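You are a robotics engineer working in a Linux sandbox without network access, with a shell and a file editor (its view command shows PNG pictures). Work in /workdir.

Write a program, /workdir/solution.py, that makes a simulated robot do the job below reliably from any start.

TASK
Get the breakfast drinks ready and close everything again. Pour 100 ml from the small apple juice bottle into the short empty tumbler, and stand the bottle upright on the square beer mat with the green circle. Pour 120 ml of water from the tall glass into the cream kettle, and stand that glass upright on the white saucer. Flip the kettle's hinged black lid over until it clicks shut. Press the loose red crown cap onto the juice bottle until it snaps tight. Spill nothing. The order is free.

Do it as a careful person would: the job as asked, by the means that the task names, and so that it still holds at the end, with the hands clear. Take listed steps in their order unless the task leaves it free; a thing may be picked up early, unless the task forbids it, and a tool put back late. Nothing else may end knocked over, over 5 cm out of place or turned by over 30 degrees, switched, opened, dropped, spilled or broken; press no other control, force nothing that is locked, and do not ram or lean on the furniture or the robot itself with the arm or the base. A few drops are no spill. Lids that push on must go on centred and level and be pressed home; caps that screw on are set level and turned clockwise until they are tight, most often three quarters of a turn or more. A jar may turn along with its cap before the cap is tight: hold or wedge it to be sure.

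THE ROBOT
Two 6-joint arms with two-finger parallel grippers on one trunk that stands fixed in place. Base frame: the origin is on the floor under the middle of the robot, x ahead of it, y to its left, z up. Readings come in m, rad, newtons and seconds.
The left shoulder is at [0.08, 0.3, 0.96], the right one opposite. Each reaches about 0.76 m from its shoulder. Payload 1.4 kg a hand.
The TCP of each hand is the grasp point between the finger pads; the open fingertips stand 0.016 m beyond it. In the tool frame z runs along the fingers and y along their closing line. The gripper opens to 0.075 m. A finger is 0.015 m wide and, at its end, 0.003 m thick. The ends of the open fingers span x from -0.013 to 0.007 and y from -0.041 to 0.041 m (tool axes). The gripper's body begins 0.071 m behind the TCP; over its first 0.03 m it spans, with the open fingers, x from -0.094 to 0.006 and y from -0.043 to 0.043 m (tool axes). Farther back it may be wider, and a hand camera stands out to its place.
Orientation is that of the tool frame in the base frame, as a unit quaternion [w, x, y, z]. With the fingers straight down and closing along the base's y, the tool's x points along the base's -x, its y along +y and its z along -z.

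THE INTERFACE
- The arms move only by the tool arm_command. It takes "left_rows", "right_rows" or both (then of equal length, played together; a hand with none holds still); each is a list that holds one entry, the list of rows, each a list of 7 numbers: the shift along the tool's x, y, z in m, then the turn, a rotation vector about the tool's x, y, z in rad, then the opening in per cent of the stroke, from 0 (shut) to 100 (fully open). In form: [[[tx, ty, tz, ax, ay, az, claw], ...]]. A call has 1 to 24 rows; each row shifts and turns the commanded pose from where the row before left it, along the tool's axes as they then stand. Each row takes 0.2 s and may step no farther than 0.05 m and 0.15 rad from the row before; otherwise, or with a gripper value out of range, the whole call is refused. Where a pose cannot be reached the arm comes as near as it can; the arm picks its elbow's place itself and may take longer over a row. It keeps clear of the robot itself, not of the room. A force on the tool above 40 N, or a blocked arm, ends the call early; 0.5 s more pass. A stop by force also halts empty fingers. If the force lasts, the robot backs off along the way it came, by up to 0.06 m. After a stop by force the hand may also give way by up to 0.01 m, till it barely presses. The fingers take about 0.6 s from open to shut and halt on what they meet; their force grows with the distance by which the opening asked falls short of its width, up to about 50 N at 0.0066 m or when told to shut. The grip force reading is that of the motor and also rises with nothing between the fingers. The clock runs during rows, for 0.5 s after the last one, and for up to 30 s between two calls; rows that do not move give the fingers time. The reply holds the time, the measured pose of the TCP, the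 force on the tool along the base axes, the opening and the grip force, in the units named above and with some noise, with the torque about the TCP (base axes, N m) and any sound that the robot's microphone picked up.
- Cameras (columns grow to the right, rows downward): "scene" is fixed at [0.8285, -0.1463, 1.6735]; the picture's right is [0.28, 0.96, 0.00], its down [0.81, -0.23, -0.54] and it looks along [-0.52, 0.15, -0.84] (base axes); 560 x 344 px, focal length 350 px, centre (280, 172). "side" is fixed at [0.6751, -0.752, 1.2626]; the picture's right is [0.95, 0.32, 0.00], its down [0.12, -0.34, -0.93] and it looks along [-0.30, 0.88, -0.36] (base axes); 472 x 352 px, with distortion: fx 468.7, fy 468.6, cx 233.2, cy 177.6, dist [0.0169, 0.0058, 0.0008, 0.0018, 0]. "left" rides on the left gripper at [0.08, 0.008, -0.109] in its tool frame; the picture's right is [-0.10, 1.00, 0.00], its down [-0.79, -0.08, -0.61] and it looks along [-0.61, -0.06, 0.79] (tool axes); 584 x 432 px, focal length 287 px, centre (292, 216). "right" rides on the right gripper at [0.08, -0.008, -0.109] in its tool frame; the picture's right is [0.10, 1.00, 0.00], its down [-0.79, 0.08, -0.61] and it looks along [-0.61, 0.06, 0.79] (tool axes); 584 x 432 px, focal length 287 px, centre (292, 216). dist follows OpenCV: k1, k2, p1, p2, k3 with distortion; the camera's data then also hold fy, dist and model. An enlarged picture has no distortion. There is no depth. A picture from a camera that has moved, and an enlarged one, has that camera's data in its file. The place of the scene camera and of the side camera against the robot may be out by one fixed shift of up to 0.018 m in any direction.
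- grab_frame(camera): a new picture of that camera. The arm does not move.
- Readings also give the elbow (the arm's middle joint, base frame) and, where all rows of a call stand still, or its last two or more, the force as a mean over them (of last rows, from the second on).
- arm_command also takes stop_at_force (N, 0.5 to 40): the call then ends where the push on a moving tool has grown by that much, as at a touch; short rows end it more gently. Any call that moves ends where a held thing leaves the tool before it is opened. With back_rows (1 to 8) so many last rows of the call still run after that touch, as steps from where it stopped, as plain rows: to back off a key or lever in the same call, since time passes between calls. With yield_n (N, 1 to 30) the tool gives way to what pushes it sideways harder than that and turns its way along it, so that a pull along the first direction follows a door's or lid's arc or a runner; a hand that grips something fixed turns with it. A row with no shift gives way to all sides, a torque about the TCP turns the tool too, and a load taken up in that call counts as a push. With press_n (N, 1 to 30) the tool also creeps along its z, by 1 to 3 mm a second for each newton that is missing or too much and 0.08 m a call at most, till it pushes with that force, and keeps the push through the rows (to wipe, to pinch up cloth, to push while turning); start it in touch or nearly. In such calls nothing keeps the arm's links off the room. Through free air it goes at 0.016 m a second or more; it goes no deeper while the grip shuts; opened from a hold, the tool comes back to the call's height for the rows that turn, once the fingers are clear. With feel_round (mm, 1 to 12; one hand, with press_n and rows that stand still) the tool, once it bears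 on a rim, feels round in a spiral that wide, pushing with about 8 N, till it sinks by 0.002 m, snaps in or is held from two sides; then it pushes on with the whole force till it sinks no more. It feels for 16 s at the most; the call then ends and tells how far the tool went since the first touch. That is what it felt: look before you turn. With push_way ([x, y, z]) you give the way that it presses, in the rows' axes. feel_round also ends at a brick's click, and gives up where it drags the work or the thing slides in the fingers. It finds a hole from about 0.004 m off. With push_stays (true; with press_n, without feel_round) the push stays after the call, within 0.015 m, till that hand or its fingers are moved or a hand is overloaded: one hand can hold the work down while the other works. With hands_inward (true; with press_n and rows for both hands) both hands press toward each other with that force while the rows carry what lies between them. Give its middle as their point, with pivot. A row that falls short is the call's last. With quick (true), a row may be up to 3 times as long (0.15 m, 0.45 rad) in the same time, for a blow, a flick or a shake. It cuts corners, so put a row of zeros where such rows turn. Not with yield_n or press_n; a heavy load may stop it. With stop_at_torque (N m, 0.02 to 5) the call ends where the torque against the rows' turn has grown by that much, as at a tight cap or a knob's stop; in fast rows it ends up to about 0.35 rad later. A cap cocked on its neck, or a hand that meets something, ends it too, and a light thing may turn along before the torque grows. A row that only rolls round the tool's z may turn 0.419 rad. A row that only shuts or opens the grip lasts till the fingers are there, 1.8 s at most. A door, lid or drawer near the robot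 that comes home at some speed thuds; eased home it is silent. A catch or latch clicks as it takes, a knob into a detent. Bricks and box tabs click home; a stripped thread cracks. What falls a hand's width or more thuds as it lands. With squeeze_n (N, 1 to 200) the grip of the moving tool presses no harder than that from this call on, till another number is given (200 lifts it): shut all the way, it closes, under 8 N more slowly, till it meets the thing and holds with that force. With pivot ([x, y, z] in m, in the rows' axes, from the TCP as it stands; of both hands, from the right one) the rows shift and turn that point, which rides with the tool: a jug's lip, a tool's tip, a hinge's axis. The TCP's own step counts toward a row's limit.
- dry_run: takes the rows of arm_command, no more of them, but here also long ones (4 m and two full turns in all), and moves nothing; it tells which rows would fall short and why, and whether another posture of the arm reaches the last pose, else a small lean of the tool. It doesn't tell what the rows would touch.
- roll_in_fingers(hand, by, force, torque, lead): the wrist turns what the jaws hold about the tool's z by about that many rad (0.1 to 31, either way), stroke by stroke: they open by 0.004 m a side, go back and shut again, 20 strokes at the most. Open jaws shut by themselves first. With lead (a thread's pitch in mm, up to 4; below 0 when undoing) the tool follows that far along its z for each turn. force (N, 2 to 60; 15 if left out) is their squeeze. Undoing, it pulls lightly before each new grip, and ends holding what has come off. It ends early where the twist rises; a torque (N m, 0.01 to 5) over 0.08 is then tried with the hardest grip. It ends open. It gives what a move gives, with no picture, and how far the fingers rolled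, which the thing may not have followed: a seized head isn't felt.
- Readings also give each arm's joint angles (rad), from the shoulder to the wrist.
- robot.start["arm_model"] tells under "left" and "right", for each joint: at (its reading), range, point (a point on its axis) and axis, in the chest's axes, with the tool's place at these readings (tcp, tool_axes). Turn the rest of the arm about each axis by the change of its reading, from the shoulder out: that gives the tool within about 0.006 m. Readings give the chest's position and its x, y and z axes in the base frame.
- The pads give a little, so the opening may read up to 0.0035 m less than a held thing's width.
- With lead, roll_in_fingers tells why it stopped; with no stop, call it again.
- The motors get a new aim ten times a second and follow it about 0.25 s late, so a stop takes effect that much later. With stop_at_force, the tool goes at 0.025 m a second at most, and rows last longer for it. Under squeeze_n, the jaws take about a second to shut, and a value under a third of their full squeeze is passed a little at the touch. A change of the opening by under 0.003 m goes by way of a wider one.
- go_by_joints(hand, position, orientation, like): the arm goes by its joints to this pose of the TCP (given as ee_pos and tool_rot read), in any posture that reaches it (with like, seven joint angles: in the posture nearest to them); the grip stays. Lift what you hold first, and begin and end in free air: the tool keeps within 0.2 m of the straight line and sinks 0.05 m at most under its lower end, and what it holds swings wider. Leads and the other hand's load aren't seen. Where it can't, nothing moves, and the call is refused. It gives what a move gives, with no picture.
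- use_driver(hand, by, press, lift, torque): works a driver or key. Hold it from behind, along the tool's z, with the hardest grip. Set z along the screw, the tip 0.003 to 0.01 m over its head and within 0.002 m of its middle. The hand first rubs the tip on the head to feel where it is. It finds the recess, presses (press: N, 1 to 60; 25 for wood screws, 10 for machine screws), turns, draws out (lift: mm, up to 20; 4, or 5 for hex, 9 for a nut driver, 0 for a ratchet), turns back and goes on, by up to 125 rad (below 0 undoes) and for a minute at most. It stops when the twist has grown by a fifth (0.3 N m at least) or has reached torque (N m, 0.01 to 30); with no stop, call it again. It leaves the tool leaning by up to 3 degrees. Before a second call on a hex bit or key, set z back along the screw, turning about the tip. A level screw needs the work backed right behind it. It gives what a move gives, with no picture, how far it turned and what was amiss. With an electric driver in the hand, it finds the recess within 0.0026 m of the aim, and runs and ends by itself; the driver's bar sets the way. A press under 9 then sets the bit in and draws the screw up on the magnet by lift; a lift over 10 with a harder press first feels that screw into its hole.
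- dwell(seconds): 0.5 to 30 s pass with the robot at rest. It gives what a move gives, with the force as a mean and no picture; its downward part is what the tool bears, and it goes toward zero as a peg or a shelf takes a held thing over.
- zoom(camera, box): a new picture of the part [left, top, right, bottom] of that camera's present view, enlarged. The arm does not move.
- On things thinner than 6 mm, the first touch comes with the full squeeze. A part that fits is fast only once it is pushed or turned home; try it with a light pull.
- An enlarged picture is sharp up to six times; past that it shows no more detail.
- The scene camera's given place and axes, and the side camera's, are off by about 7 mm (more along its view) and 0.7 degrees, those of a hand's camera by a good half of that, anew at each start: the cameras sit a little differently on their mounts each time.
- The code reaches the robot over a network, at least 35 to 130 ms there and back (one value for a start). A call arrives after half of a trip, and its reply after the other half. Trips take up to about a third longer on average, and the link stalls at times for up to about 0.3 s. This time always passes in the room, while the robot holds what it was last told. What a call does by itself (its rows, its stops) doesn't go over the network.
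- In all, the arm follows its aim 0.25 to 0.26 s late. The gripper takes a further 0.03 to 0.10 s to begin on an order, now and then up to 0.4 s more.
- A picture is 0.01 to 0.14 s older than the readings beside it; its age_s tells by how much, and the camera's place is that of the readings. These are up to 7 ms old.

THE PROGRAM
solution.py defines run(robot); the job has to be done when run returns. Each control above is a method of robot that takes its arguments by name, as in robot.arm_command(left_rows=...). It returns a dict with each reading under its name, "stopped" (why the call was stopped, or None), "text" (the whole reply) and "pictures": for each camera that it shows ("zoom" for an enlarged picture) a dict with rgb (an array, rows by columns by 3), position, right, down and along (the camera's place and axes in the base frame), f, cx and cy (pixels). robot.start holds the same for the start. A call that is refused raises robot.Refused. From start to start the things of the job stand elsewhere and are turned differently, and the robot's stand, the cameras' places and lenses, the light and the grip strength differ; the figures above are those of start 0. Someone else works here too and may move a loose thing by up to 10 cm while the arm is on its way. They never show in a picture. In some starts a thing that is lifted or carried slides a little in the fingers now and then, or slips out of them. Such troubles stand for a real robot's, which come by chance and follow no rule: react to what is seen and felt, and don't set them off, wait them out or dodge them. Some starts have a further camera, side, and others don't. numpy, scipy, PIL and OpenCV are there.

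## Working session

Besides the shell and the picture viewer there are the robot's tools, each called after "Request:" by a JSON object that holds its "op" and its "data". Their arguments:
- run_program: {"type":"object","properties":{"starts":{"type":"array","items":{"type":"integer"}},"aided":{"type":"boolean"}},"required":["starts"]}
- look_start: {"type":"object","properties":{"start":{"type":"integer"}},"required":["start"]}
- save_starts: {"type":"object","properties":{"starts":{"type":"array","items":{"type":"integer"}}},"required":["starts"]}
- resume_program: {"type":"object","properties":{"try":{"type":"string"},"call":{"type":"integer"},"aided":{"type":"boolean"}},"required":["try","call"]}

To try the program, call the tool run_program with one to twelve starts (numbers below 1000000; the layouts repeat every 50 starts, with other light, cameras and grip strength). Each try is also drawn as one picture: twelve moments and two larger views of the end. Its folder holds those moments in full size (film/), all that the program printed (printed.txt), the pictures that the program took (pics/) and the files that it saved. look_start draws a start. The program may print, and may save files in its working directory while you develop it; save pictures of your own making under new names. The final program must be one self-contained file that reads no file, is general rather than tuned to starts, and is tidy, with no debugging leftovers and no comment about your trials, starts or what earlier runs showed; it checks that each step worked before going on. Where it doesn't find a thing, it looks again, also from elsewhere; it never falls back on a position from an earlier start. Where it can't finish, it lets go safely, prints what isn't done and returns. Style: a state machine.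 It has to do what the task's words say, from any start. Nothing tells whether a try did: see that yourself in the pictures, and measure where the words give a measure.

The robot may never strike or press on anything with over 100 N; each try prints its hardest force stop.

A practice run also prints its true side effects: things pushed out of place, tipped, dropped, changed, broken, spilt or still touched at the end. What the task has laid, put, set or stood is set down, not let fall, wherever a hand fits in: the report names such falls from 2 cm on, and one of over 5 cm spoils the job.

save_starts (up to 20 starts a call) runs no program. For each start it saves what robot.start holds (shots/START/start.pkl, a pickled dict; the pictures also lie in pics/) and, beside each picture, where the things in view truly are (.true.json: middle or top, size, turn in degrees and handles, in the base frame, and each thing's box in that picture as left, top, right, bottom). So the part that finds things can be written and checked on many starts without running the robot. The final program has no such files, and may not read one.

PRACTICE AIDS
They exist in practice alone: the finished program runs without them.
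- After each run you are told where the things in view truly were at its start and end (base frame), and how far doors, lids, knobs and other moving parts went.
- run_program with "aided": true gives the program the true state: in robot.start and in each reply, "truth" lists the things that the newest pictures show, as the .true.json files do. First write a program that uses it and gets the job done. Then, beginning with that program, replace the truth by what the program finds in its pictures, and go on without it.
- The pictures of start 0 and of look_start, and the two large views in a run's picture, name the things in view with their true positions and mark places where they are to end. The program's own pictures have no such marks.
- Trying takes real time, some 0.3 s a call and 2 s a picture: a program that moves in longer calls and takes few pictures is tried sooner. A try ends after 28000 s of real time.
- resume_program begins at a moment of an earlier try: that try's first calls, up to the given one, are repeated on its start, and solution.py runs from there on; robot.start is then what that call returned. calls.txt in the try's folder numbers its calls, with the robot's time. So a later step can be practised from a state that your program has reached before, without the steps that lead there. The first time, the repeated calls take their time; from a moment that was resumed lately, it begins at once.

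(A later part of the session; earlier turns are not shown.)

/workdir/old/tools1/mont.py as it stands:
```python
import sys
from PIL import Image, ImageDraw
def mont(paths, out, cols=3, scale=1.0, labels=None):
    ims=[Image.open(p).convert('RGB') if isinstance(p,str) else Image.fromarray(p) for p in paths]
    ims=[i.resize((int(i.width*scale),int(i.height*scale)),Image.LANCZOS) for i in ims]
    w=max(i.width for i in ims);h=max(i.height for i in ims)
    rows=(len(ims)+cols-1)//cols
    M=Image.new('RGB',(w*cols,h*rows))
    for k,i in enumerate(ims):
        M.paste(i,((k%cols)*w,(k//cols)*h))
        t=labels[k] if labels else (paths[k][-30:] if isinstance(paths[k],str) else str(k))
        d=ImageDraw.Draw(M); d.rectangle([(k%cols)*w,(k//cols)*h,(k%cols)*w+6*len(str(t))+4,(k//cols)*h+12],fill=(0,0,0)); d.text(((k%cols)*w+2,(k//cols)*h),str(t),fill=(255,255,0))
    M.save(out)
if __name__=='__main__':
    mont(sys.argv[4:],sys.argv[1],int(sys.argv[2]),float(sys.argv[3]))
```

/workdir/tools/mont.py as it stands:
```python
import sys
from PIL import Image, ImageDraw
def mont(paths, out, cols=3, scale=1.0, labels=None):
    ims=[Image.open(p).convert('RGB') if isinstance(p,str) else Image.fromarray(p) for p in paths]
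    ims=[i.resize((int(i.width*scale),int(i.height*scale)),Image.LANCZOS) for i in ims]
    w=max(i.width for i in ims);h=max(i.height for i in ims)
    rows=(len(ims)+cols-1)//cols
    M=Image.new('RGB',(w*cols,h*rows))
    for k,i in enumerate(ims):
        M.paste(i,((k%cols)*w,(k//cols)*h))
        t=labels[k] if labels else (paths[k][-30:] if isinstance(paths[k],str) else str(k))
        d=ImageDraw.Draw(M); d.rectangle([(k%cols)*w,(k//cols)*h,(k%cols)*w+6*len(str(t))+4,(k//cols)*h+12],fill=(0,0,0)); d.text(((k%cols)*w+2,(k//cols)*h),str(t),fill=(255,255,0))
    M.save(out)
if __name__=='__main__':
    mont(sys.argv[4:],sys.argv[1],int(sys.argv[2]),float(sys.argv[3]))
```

Request:
{"op": "run_program", "data": {"starts": [513186,527331,15905,117269,373158,802464,277360,633148,543987,748729,850859,111150]}}

```text
start 513186: the program ran to its end; ended at 396 s after 305 calls; force stops 0; side effects: none; picture: runs/071_start513186/film.png
truly, at the start (base frame, m): apple juice bottle middle [0.691, -0.03, 0.841], turned -115.0 degrees; whisky tumbler middle [0.598, 0.197, 0.79], turned -54.0 degrees; beer mat middle [0.365, 0.243, 0.747], turned 140.0 degrees; highball glass middle [0.476, -0.004, 0.821], turned 17.0 degrees; kettle middle [0.584, -0.202, 0.844], turned -96.0 degrees; left saucer middle [0.402, -0.135, 0.753], turned 114.0 degrees; kettle lid middle [0.582, -0.224, 1.002], turned to 81.8 degrees (shut 0.0, open 82.0); kettle switch middle [0.485, -0.216, 0.768], turned to 0.0 degrees (shut 0.0, open 14.0); crown cap middle [0.4, 0.06, 0.75], turned 90.0 degrees
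truly, at the end (base frame, m): apple juice bottle middle [0.362, 0.244, 0.843], turned -115.0 degrees; whisky tumbler middle [0.598, 0.197, 0.79], turned -54.0 degrees; beer mat middle [0.365, 0.243, 0.747], turned 140.0 degrees; highball glass middle [0.403, -0.14, 0.827], turned -18.0 degrees; kettle middle [0.584, -0.202, 0.844], turned -96.0 degrees; left saucer middle [0.402, -0.135, 0.753], turned 114.0 degrees; kettle lid middle [0.587, -0.174, 0.945], turned to -0.0 degrees (shut 0.0, open 82.0); crown cap middle [0.362, 0.244, 0.938], turned -163.0 degrees
truly, parts that move: kettle lid turns from 0 (shut) to 82 (open) degrees: 81.8 at the start, -0 to 81.8 on the way, -0 at the end; kettle switch turns from 0 (shut) to 14 (open) degrees: 0 at the start, 0 to 0 on the way, 0 at the end
All done.
Poured 99 ml of 100 ml into the tumbler.
Poured 118 ml of 120 ml into the kettle.

start 527331: the program ran to its end; ended at 394 s after 307 calls; force stops 0; side effects: none; picture: runs/071_start527331/film.png
truly, at the start (base frame, m): apple juice bottle middle [0.681, 0.274, 0.841], turned -139.0 degrees; whisky tumbler middle [0.603, 0.381, 0.79], turned -20.0 degrees; beer mat middle [0.42, 0.377, 0.747], turned -69.0 degrees; highball glass middle [0.602, 0.08, 0.821], turned 147.0 degrees; kettle middle [0.485, -0.142, 0.844], turned -177.0 degrees; left saucer middle [0.383, 0.036, 0.753], turned -94.0 degrees; kettle lid middle [0.463, -0.144, 1.002], turned to 81.8 degrees (shut 0.0, open 82.0); crown cap middle [0.4, 0.16, 0.75], turned 90.0 degrees; kettle switch middle [0.455, -0.047, 0.768], turned to 0.0 degrees (shut 0.0, open 14.0)
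truly, at the end (base frame, m): apple juice bottle middle [0.42, 0.38, 0.843], turned -148.0 degrees; whisky tumbler middle [0.603, 0.381, 0.79], turned -20.0 degrees; beer mat middle [0.42, 0.377, 0.747], turned -70.0 degrees; highball glass middle [0.379, 0.038, 0.827], turned -168.0 degrees; kettle middle [0.485, -0.142, 0.844], turned -177.0 degrees; left saucer middle [0.383, 0.036, 0.753], turned -94.0 degrees; kettle lid middle [0.513, -0.141, 0.945], turned to -0.0 degrees (shut 0.0, open 82.0); crown cap middle [0.42, 0.38, 0.938], turned 69.0 degrees
truly, parts that move: kettle lid turns from 0 (shut) to 82 (open) degrees: 81.8 at the start, -0 to 81.8 on the way, -0 at the end; kettle switch turns from 0 (shut) to 14 (open) degrees: 0 at the start, 0 to 0 on the way, 0 at the end
All done.
Poured 103 ml of 100 ml into the tumbler.
Poured 116 ml of 120 ml into the kettle.

start 15905: the program ran to its end; ended at 442 s after 348 calls; force stops 0; side effects: none; picture: runs/071_start15905/film.png
truly, at the start (base frame, m): apple juice bottle middle [0.667, 0.086, 0.841], turned 19.0 degrees; whisky tumbler middle [0.694, 0.211, 0.79], turned -106.0 degrees; beer mat middle [0.486, 0.241, 0.747], turned -104.0 degrees; highball glass middle [0.537, 0.128, 0.821], turned 74.0 degrees; kettle middle [0.621, -0.121, 0.844], turned 128.0 degrees; left saucer middle [0.322, -0.082, 0.753], turned 18.0 degrees; kettle lid middle [0.607, -0.104, 1.002], turned to 81.8 degrees (shut 0.0, open 82.0); crown cap middle [0.35, 0.11, 0.75], turned 90.0 degrees; kettle switch middle [0.683, -0.043, 0.768], turned to 0.0 degrees (shut 0.0, open 14.0); table menu middle [0.82, 0.19, 0.816], turned -90.0 degrees
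truly, at the end (base frame, m): apple juice bottle middle [0.487, 0.238, 0.843], turned 28.0 degrees; whisky tumbler middle [0.694, 0.211, 0.79], turned -106.0 degrees; beer mat middle [0.486, 0.241, 0.747], turned -104.0 degrees; highball glass middle [0.323, -0.077, 0.827], turned 102.0 degrees; kettle middle [0.621, -0.121, 0.844], turned 128.0 degrees; left saucer middle [0.322, -0.081, 0.753], turned 18.0 degrees; kettle lid middle [0.637, -0.144, 0.945], turned to -0.0 degrees (shut 0.0, open 82.0); crown cap middle [0.487, 0.238, 0.938], turned 115.0 degrees
truly, parts that move: kettle lid turns from 0 (shut) to 82 (open) degrees: 81.8 at the start, -0 to 81.8 on the way, -0 at the end; kettle switch turns from 0 (shut) to 14 (open) degrees: 0 at the start, 0 to 0 on the way, 0 at the end
All done.
Poured 100 ml of 100 ml into the tumbler.
Poured 122 ml of 120 ml into the kettle.

start 117269: the program ran to its end; ended at 368 s after 296 calls; force stops 0; side effects: none; picture: runs/071_start117269/film.png
truly, at the start (base frame, m): apple juice bottle middle [0.476, 0.159, 0.841], turned 57.0 degrees; whisky tumbler middle [0.538, 0.264, 0.79], turned -92.0 degrees; beer mat middle [0.275, 0.204, 0.747], turned -55.0 degrees; highball glass middle [0.312, -0.047, 0.821], turned 142.0 degrees; kettle middle [0.563, -0.166, 0.844], turned -14.0 degrees; left saucer middle [0.281, -0.238, 0.753], turned 167.0 degrees; kettle lid middle [0.584, -0.171, 1.002], turned to 81.8 degrees (shut 0.0, open 82.0); kettle switch middle [0.563, -0.266, 0.768], turned to 0.0 degrees (shut 0.0, open 14.0); crown cap middle [0.3, 0.06, 0.75], turned 90.0 degrees; table menu middle [0.77, 0.14, 0.816], turned -90.0 degrees
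truly, at the end (base frame, m): apple juice bottle middle [0.271, 0.208, 0.843], turned 78.0 degrees; whisky tumbler middle [0.538, 0.264, 0.79], turned -92.0 degrees; beer mat middle [0.275, 0.204, 0.747], turned -55.0 degrees; highball glass middle [0.282, -0.241, 0.827], turned 122.0 degrees; kettle middle [0.563, -0.166, 0.844], turned -14.0 degrees; left saucer middle [0.281, -0.238, 0.753], turned 167.0 degrees; kettle lid middle [0.535, -0.159, 0.945], turned to -0.0 degrees (shut 0.0, open 82.0); crown cap middle [0.271, 0.208, 0.938], turned 108.0 degrees
truly, parts that move: kettle lid turns from 0 (shut) to 82 (open) degrees: 81.8 at the start, -0 to 81.8 on the way, -0 at the end; kettle switch turns from 0 (shut) to 14 (open) degrees: 0 at the start, 0 to 0 on the way, 0 at the end
All done.
Poured 102 ml of 100 ml into the tumbler.
Poured 118 ml of 120 ml into the kettle.

start 373158: the program ran to its end; ended at 357 s after 286 calls; force stops 0; side effects: none; picture: runs/071_start373158/film.png
truly, at the start (base frame, m): apple juice bottle middle [0.673, 0.133, 0.841], turned -159.0 degrees; whisky tumbler middle [0.628, 0.272, 0.79], turned 112.0 degrees; beer mat middle [0.421, 0.262, 0.747], turned 117.0 degrees; highball glass middle [0.395, -0.008, 0.821], turned 30.0 degrees; kettle middle [0.595, -0.08, 0.844], turned 90.0 degrees; left saucer middle [0.431, -0.208, 0.753], turned -103.0 degrees; kettle lid middle [0.594, -0.058, 1.002], turned to 81.8 degrees (shut 0.0, open 82.0); crown cap middle [0.4, 0.11, 0.75], turned 90.0 degrees; kettle switch middle [0.691, -0.055, 0.768], turned to 0.0 degrees (shut 0.0, open 14.0)
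truly, at the end (base frame, m): apple juice bottle middle [0.425, 0.266, 0.843], turned -125.0 degrees; whisky tumbler middle [0.628, 0.272, 0.79], turned 112.0 degrees; beer mat middle [0.421, 0.262, 0.747], turned 117.0 degrees; highball glass middle [0.433, -0.214, 0.827], turned -40.0 degrees; kettle middle [0.595, -0.08, 0.844], turned 90.0 degrees; left saucer middle [0.431, -0.208, 0.753], turned -103.0 degrees; kettle lid middle [0.594, -0.108, 0.945], turned to -0.0 degrees (shut 0.0, open 82.0); crown cap middle [0.425, 0.266, 0.938], turned -147.0 degrees
truly, parts that move: kettle lid turns from 0 (shut) to 82 (open) degrees: 81.8 at the start, -0 to 81.8 on the way, -0 at the end; kettle switch turns from 0 (shut) to 14 (open) degrees: 0 at the start, 0 to 0 on the way, 0 at the end
All done.
Poured 101 ml of 100 ml into the tumbler.
Poured 117 ml of 120 ml into the kettle.

start 802464: the program ran to its end; ended at 356 s after 284 calls; force stops 0; side effects: none; picture: runs/071_start802464/film.png
truly, at the start (base frame, m): apple juice bottle middle [0.471, 0.128, 0.841], turned -26.0 degrees; whisky tumbler middle [0.492, 0.257, 0.79], turned 160.0 degrees; beer mat middle [0.376, 0.248, 0.747], turned -124.0 degrees; highball glass middle [0.368, -0.03, 0.821], turned 8.0 degrees; kettle middle [0.576, -0.099, 0.844], turned 32.0 degrees; left saucer middle [0.321, -0.215, 0.753], turned -118.0 degrees; kettle lid middle [0.594, -0.088, 1.002], turned to 81.8 degrees (shut 0.0, open 82.0); crown cap middle [0.35, 0.06, 0.75], turned 90.0 degrees; kettle switch middle [0.647, -0.169, 0.768], turned to 0.0 degrees (shut 0.0, open 14.0)
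truly, at the end (base frame, m): apple juice bottle middle [0.377, 0.249, 0.843], turned -11.0 degrees; whisky tumbler middle [0.492, 0.257, 0.79], turned 160.0 degrees; beer mat middle [0.376, 0.248, 0.747], turned -124.0 degrees; highball glass middle [0.324, -0.216, 0.827], turned -12.0 degrees; kettle middle [0.576, -0.099, 0.844], turned 32.0 degrees; left saucer middle [0.321, -0.215, 0.753], turned -118.0 degrees; kettle lid middle [0.552, -0.114, 0.945], turned to -0.0 degrees (shut 0.0, open 82.0); crown cap middle [0.377, 0.249, 0.938], turned 118.0 degrees
truly, parts that move: kettle lid turns from 0 (shut) to 82 (open) degrees: 81.8 at the start, -0 to 81.8 on the way, -0 at the end; kettle switch turns from 0 (shut) to 14 (open) degrees: 0 at the start, 0 to 0 on the way, 0 at the end
All done.
Poured 96 ml of 100 ml into the tumbler.
Poured 119 ml of 120 ml into the kettle.

start 277360: the program ran to its end; ended at 361 s after 288 calls; force stops 0; side effects: none; picture: runs/071_start277360/film.png
truly, at the start (base frame, m): apple juice bottle middle [0.501, 0.098, 0.841], turned 13.0 degrees; whisky tumbler middle [0.545, 0.238, 0.79], turned 32.0 degrees; beer mat middle [0.347, 0.276, 0.747], turned -132.0 degrees; highball glass middle [0.291, 0.014, 0.821], turned -136.0 degrees; kettle middle [0.61, -0.106, 0.844], turned 1.0 degrees; left saucer middle [0.373, -0.167, 0.753], turned 25.0 degrees; kettle lid middle [0.632, -0.105, 1.002], turned to 81.8 degrees (shut 0.0, open 82.0); crown cap middle [0.3, 0.11, 0.75], turned 90.0 degrees; kettle switch middle [0.636, -0.202, 0.768], turned to 0.0 degrees (shut 0.0, open 14.0); table menu middle [0.77, 0.19, 0.816], turned -90.0 degrees
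truly, at the end (base frame, m): apple juice bottle middle [0.347, 0.28, 0.843], turned 39.0 degrees; whisky tumbler middle [0.545, 0.238, 0.79], turned 32.0 degrees; beer mat middle [0.347, 0.276, 0.747], turned -132.0 degrees; highball glass middle [0.372, -0.165, 0.827], turned -164.0 degrees; kettle middle [0.61, -0.106, 0.844], turned 1.0 degrees; left saucer middle [0.373, -0.167, 0.753], turned 25.0 degrees; kettle lid middle [0.582, -0.105, 0.945], turned to -0.0 degrees (shut 0.0, open 82.0); crown cap middle [0.347, 0.28, 0.938], turned 127.0 degrees
truly, parts that move: kettle lid turns from 0 (shut) to 82 (open) degrees: 81.8 at the start, -0 to 81.8 on the way, -0 at the end; kettle switch turns from 0 (shut) to 14 (open) degrees: 0 at the start, 0 to 0 on the way, 0 at the end
All done.
Poured 98 ml of 100 ml into the tumbler.
Poured 124 ml of 120 ml into the kettle.

start 633148: the program ran to its end; ended at 373 s after 300 calls; force stops 0; side effects: none; picture: runs/071_start633148/film.png
truly, at the start (base frame, m): apple juice bottle middle [0.604, 0.127, 0.841], turned 165.0 degrees; whisky tumbler middle [0.706, 0.175, 0.79], turned -166.0 degrees; beer mat middle [0.338, 0.239, 0.747], turned -160.0 degrees; highball glass middle [0.464, 0.049, 0.821], turned -113.0 degrees; kettle middle [0.645, -0.154, 0.844], turned 12.0 degrees; left saucer middle [0.426, -0.145, 0.753], turned 119.0 degrees; kettle lid middle [0.666, -0.149, 1.002], turned to 81.8 degrees (shut 0.0, open 82.0); crown cap middle [0.35, 0.11, 0.75], turned 90.0 degrees; kettle switch middle [0.688, -0.244, 0.768], turned to 0.0 degrees (shut 0.0, open 14.0); table menu middle [0.82, 0.19, 0.816], turned -90.0 degrees
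truly, at the end (base frame, m): apple juice bottle middle [0.337, 0.239, 0.843], turned 149.0 degrees; whisky tumbler middle [0.706, 0.175, 0.79], turned -165.0 degrees; beer mat middle [0.338, 0.239, 0.747], turned -160.0 degrees; highball glass middle [0.424, -0.141, 0.827], turned -98.0 degrees; kettle middle [0.645, -0.154, 0.844], turned 12.0 degrees; left saucer middle [0.426, -0.145, 0.753], turned 119.0 degrees; kettle lid middle [0.617, -0.16, 0.945], turned to -0.0 degrees (shut 0.0, open 82.0); crown cap middle [0.337, 0.239, 0.938], turned 112.0 degrees
truly, parts that move: kettle lid turns from 0 (shut) to 82 (open) degrees: 81.8 at the start, -0 to 81.8 on the way, -0 at the end; kettle switch turns from 0 (shut) to 14 (open) degrees: 0 at the start, 0 to 0 on the way, 0 at the end
All done.
Poured 100 ml of 100 ml into the tumbler.
Poured 125 ml of 120 ml into the kettle.

start 543987: the program ran to its end; ended at 522 s after 433 calls; force stops 0; side effects: none; picture: runs/071_start543987/film.png
truly, at the start (base frame, m): apple juice bottle middle [0.626, 0.111, 0.841], turned 31.0 degrees; whisky tumbler middle [0.477, 0.23, 0.79], turned 14.0 degrees; beer mat middle [0.277, 0.287, 0.747], turned -15.0 degrees; highball glass middle [0.486, 0.025, 0.821], turned -13.0 degrees; kettle middle [0.566, -0.122, 0.844], turned -2.0 degrees; left saucer middle [0.279, -0.123, 0.753], turned -6.0 degrees; kettle lid middle [0.588, -0.123, 1.002], turned to 81.8 degrees (shut 0.0, open 82.0); kettle switch middle [0.586, -0.22, 0.768], turned to 0.0 degrees (shut 0.0, open 14.0); crown cap middle [0.3, 0.11, 0.75], turned 90.0 degrees; table menu middle [0.77, 0.19, 0.816], turned -90.0 degrees
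truly, at the end (base frame, m): apple juice bottle middle [0.276, 0.281, 0.843], turned 65.0 degrees; whisky tumbler middle [0.477, 0.23, 0.79], turned 13.0 degrees; beer mat middle [0.277, 0.287, 0.747], turned -15.0 degrees; highball glass middle [0.28, -0.122, 0.827], turned -58.0 degrees; kettle middle [0.566, -0.122, 0.844], turned -2.0 degrees; left saucer middle [0.279, -0.123, 0.753], turned -6.0 degrees; kettle lid middle [0.538, -0.121, 0.945], turned to -0.0 degrees (shut 0.0, open 82.0); crown cap middle [0.276, 0.281, 0.938], turned 124.0 degrees
truly, parts that move: kettle lid turns from 0 (shut) to 82 (open) degrees: 81.8 at the start, -0 to 81.8 on the way, -0 at the end; kettle switch turns from 0 (shut) to 14 (open) degrees: 0 at the start, 0 to 0 on the way, 0 at the end
Trouble with the bottle: no free way for the left hand
All done.
Poured 102 ml of 100 ml into the tumbler.
Poured 122 ml of 120 ml into the kettle.

start 748729: the program ran to its end; ended at 453 s after 332 calls; force stops 0; side effects: none; picture: runs/071_start748729/film.png
truly, at the start (base frame, m): apple juice bottle middle [0.602, 0.188, 0.841], turned -169.0 degrees; whisky tumbler middle [0.553, 0.284, 0.79], turned 91.0 degrees; beer mat middle [0.402, 0.234, 0.747], turned 163.0 degrees; highball glass middle [0.62, -0.028, 0.821], turned -14.0 degrees; kettle middle [0.561, -0.178, 0.844], turned 176.0 degrees; left saucer middle [0.31, -0.232, 0.753], turned 84.0 degrees; kettle lid middle [0.539, -0.176, 1.002], turned to 81.8 degrees (shut 0.0, open 82.0); crown cap middle [0.35, 0.06, 0.75], turned 90.0 degrees; kettle switch middle [0.544, -0.079, 0.768], turned to 0.0 degrees (shut 0.0, open 14.0)
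truly, at the end (base frame, m): apple juice bottle middle [0.4, 0.239, 0.843], turned -161.0 degrees; whisky tumbler middle [0.553, 0.284, 0.79], turned 91.0 degrees; beer mat middle [0.402, 0.234, 0.747], turned 163.0 degrees; highball glass middle [0.308, -0.225, 0.827], turned 67.0 degrees; kettle middle [0.561, -0.178, 0.844], turned 176.0 degrees; left saucer middle [0.31, -0.232, 0.753], turned 84.0 degrees; kettle lid middle [0.589, -0.18, 0.945], turned to -0.0 degrees (shut 0.0, open 82.0); crown cap middle [0.4, 0.239, 0.938], turned -125.0 degrees
truly, parts that move: kettle lid turns from 0 (shut) to 82 (open) degrees: 81.8 at the start, -0 to 81.8 on the way, -0 at the end; kettle switch turns from 0 (shut) to 14 (open) degrees: 0 at the start, 0 to 0 on the way, 0 at the end
All done.
Poured 96 ml of 100 ml into the tumbler.
Poured 118 ml of 120 ml into the kettle.

start 850859: the program ran to its end; ended at 363 s after 285 calls; force stops 0; side effects: none; picture: runs/071_start850859/film.png
truly, at the start (base frame, m): apple juice bottle middle [0.646, -0.024, 0.841], turned -76.0 degrees; whisky tumbler middle [0.739, 0.278, 0.79], turned -143.0 degrees; beer mat middle [0.472, 0.236, 0.747], turned -87.0 degrees; highball glass middle [0.551, -0.028, 0.821], turned 102.0 degrees; kettle middle [0.672, -0.23, 0.844], turned -3.0 degrees; left saucer middle [0.45, -0.232, 0.753], turned 52.0 degrees; kettle lid middle [0.694, -0.231, 1.002], turned to 81.8 degrees (shut 0.0, open 82.0); crown cap middle [0.4, 0.06, 0.75], turned 90.0 degrees; kettle switch middle [0.691, -0.328, 0.768], turned to 0.0 degrees (shut 0.0, open 14.0)
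truly, at the end (base frame, m): apple juice bottle middle [0.47, 0.237, 0.843], turned -67.0 degrees; whisky tumbler middle [0.739, 0.278, 0.79], turned -143.0 degrees; beer mat middle [0.472, 0.236, 0.747], turned -87.0 degrees; highball glass middle [0.454, -0.226, 0.827], turned 106.0 degrees; kettle middle [0.674, -0.229, 0.844], turned -2.0 degrees; left saucer middle [0.45, -0.232, 0.753], turned 52.0 degrees; kettle lid middle [0.646, -0.228, 0.945], turned to -0.0 degrees (shut 0.0, open 82.0); crown cap middle [0.47, 0.237, 0.938], turned 116.0 degrees
truly, parts that move: kettle lid turns from 0 (shut) to 82 (open) degrees: 81.8 at the start, -0 to 82 on the way, -0 at the end; kettle switch turns from 0 (shut) to 14 (open) degrees: 0 at the start, 0 to 0 on the way, 0 at the end
All done.
Poured 101 ml of 100 ml into the tumbler.
Poured 117 ml of 120 ml into the kettle.

start 111150: the program ran to its end; ended at 376 s after 294 calls; force stops 0; side effects: none; picture: runs/071_start111150/film.png
truly, at the start (base frame, m): apple juice bottle middle [0.604, 0.117, 0.841], turned -54.0 degrees; whisky tumbler middle [0.471, 0.176, 0.79], turned 65.0 degrees; beer mat middle [0.256, 0.205, 0.747], turned -73.0 degrees; highball glass middle [0.52, -0.016, 0.821], turned -1.0 degrees; kettle middle [0.508, -0.222, 0.844], turned -166.0 degrees; left saucer middle [0.282, -0.064, 0.753], turned 93.0 degrees; kettle lid middle [0.488, -0.227, 1.002], turned to 81.8 degrees (shut 0.0, open 82.0); kettle switch middle [0.462, -0.134, 0.768], turned to 0.0 degrees (shut 0.0, open 14.0); crown cap middle [0.3, 0.06, 0.75], turned 90.0 degrees; table menu middle [0.77, 0.14, 0.816], turned -90.0 degrees
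truly, at the end (base frame, m): apple juice bottle middle [0.254, 0.209, 0.843], turned -9.0 degrees; whisky tumbler middle [0.471, 0.176, 0.79], turned 65.0 degrees; beer mat middle [0.256, 0.205, 0.747], turned -73.0 degrees; highball glass middle [0.278, -0.058, 0.828], turned 54.0 degrees; kettle middle [0.508, -0.222, 0.844], turned -166.0 degrees; left saucer middle [0.282, -0.064, 0.753], turned 93.0 degrees; kettle lid middle [0.536, -0.215, 0.945], turned to -0.0 degrees (shut 0.0, open 82.0); crown cap middle [0.254, 0.209, 0.938], turned 32.0 degrees
truly, parts that move: kettle lid turns from 0 (shut) to 82 (open) degrees: 81.8 at the start, -0 to 81.8 on the way, -0 at the end; kettle switch turns from 0 (shut) to 14 (open) degrees: 0 at the start, 0 to 0 on the way, 0 at the end
All done.
Poured 102 ml of 100 ml into the tumbler.
Poured 119 ml of 120 ml into the kettle.
```

```bash
cd /workdir && cmp solution.py old/final_071.py && echo same && python3 -c "import ast;ast.parse(open('solution.py').read());print('ok')" && ls -d runs/071_* && python3 tools/mont.py view/m.png 4 0.75 runs/071_*/film/11_*.png
```

```text
same
ok
runs/071_start111150
runs/071_start117269
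runs/071_start15905
runs/071_start277360
runs/071_start373158
runs/071_start513186
runs/071_start527331
runs/071_start543987
runs/071_start633148
runs/071_start748729
runs/071_start802464
runs/071_start850859
```

View /workdir/view/m.png

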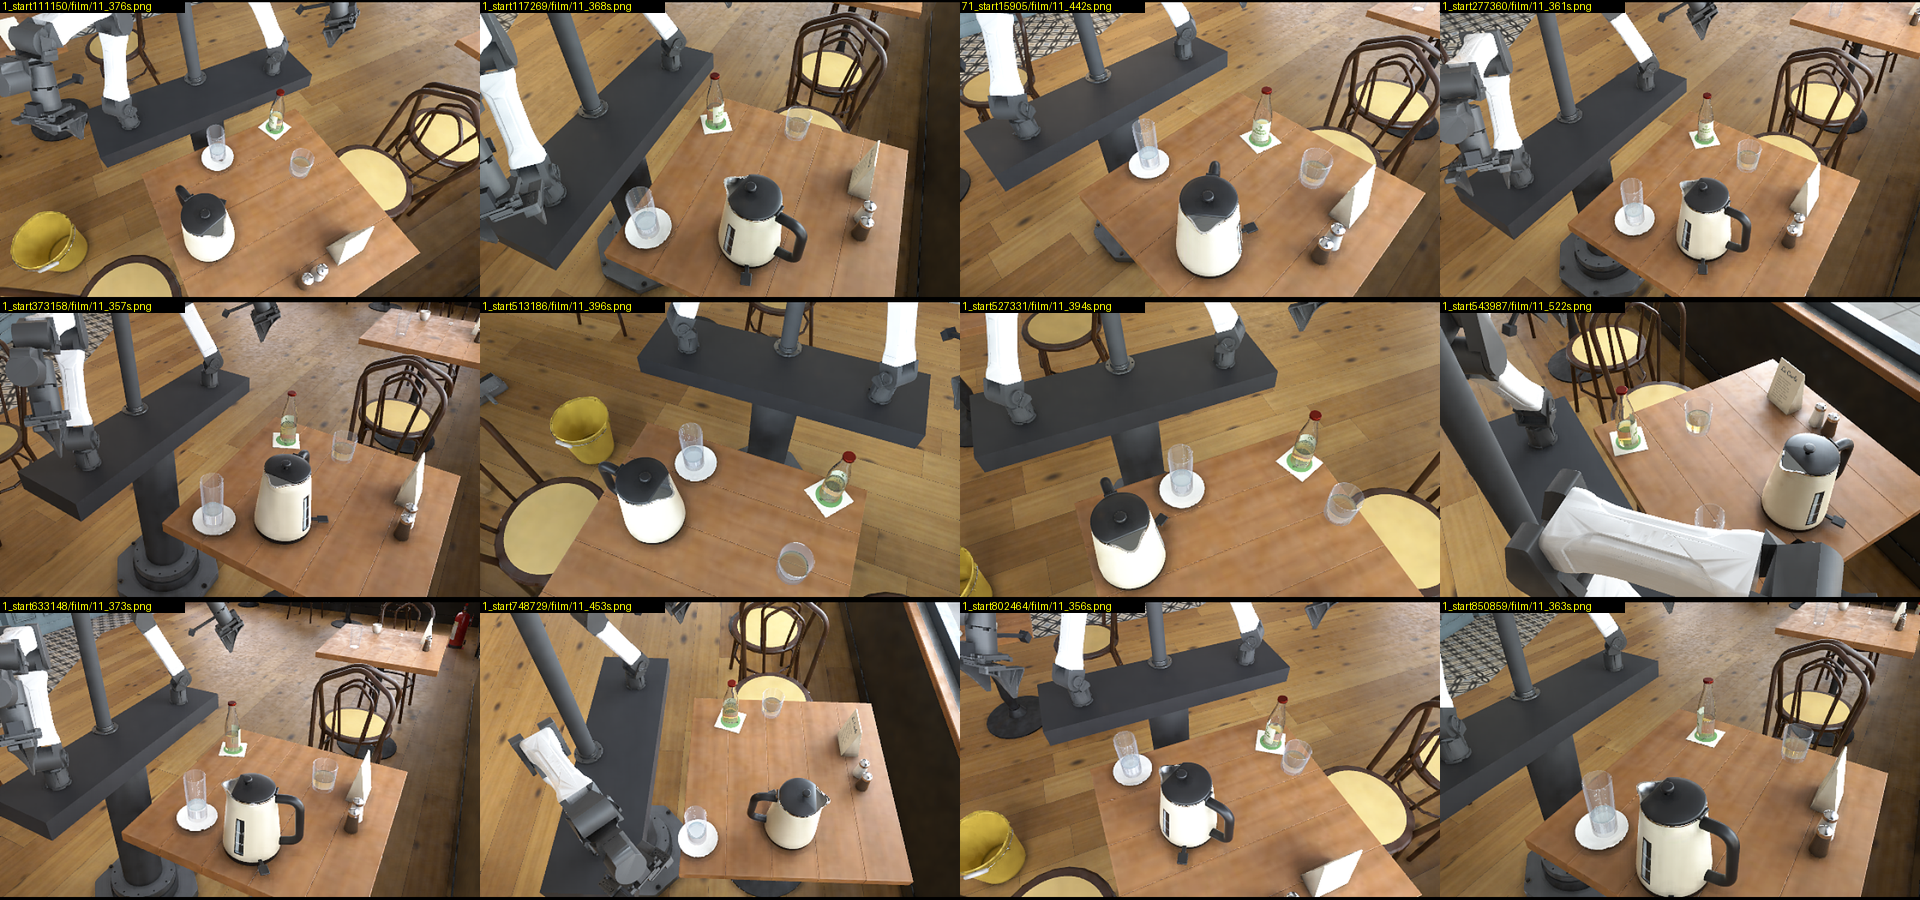

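```bash
cd /workdir && for d in runs/071_*; do echo "== $d"; cat $d/printed.txt | tail -12; done
```

```text
== runs/071_start111150
All done.
Poured 102 ml of 100 ml into the tumbler.
Poured 119 ml of 120 ml into the kettle.
== runs/071_start117269
All done.
Poured 102 ml of 100 ml into the tumbler.
Poured 118 ml of 120 ml into the kettle.
== runs/071_start15905
All done.
Poured 100 ml of 100 ml into the tumbler.
Poured 122 ml of 120 ml into the kettle.
== runs/071_start277360
All done.
Poured 98 ml of 100 ml into the tumbler.
Poured 124 ml of 120 ml into the kettle.
== runs/071_start373158
All done.
Poured 101 ml of 100 ml into the tumbler.
Poured 117 ml of 120 ml into the kettle.
== runs/071_start513186
All done.
Poured 99 ml of 100 ml into the tumbler.
Poured 118 ml of 120 ml into the kettle.
== runs/071_start527331
All done.
Poured 103 ml of 100 ml into the tumbler.
Poured 116 ml of 120 ml into the kettle.
== runs/071_start543987
Trouble with the bottle: no free way for the left hand
All done.
Poured 102 ml of 100 ml into the tumbler.
Poured 122 ml of 120 ml into the kettle.
== runs/071_start633148
All done.
Poured 100 ml of 100 ml into the tumbler.
Poured 125 ml of 120 ml into the kettle.
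== runs/071_start748729
All done.
Poured 96 ml of 100 ml into the tumbler.
Poured 118 ml of 120 ml into the kettle.
== runs/071_start802464
All done.
Poured 96 ml of 100 ml into the tumbler.
Poured 119 ml of 120 ml into the kettle.
== runs/071_start850859
All done.
Poured 101 ml of 100 ml into the tumbler.
Poured 117 ml of 120 ml into the kettle.
```

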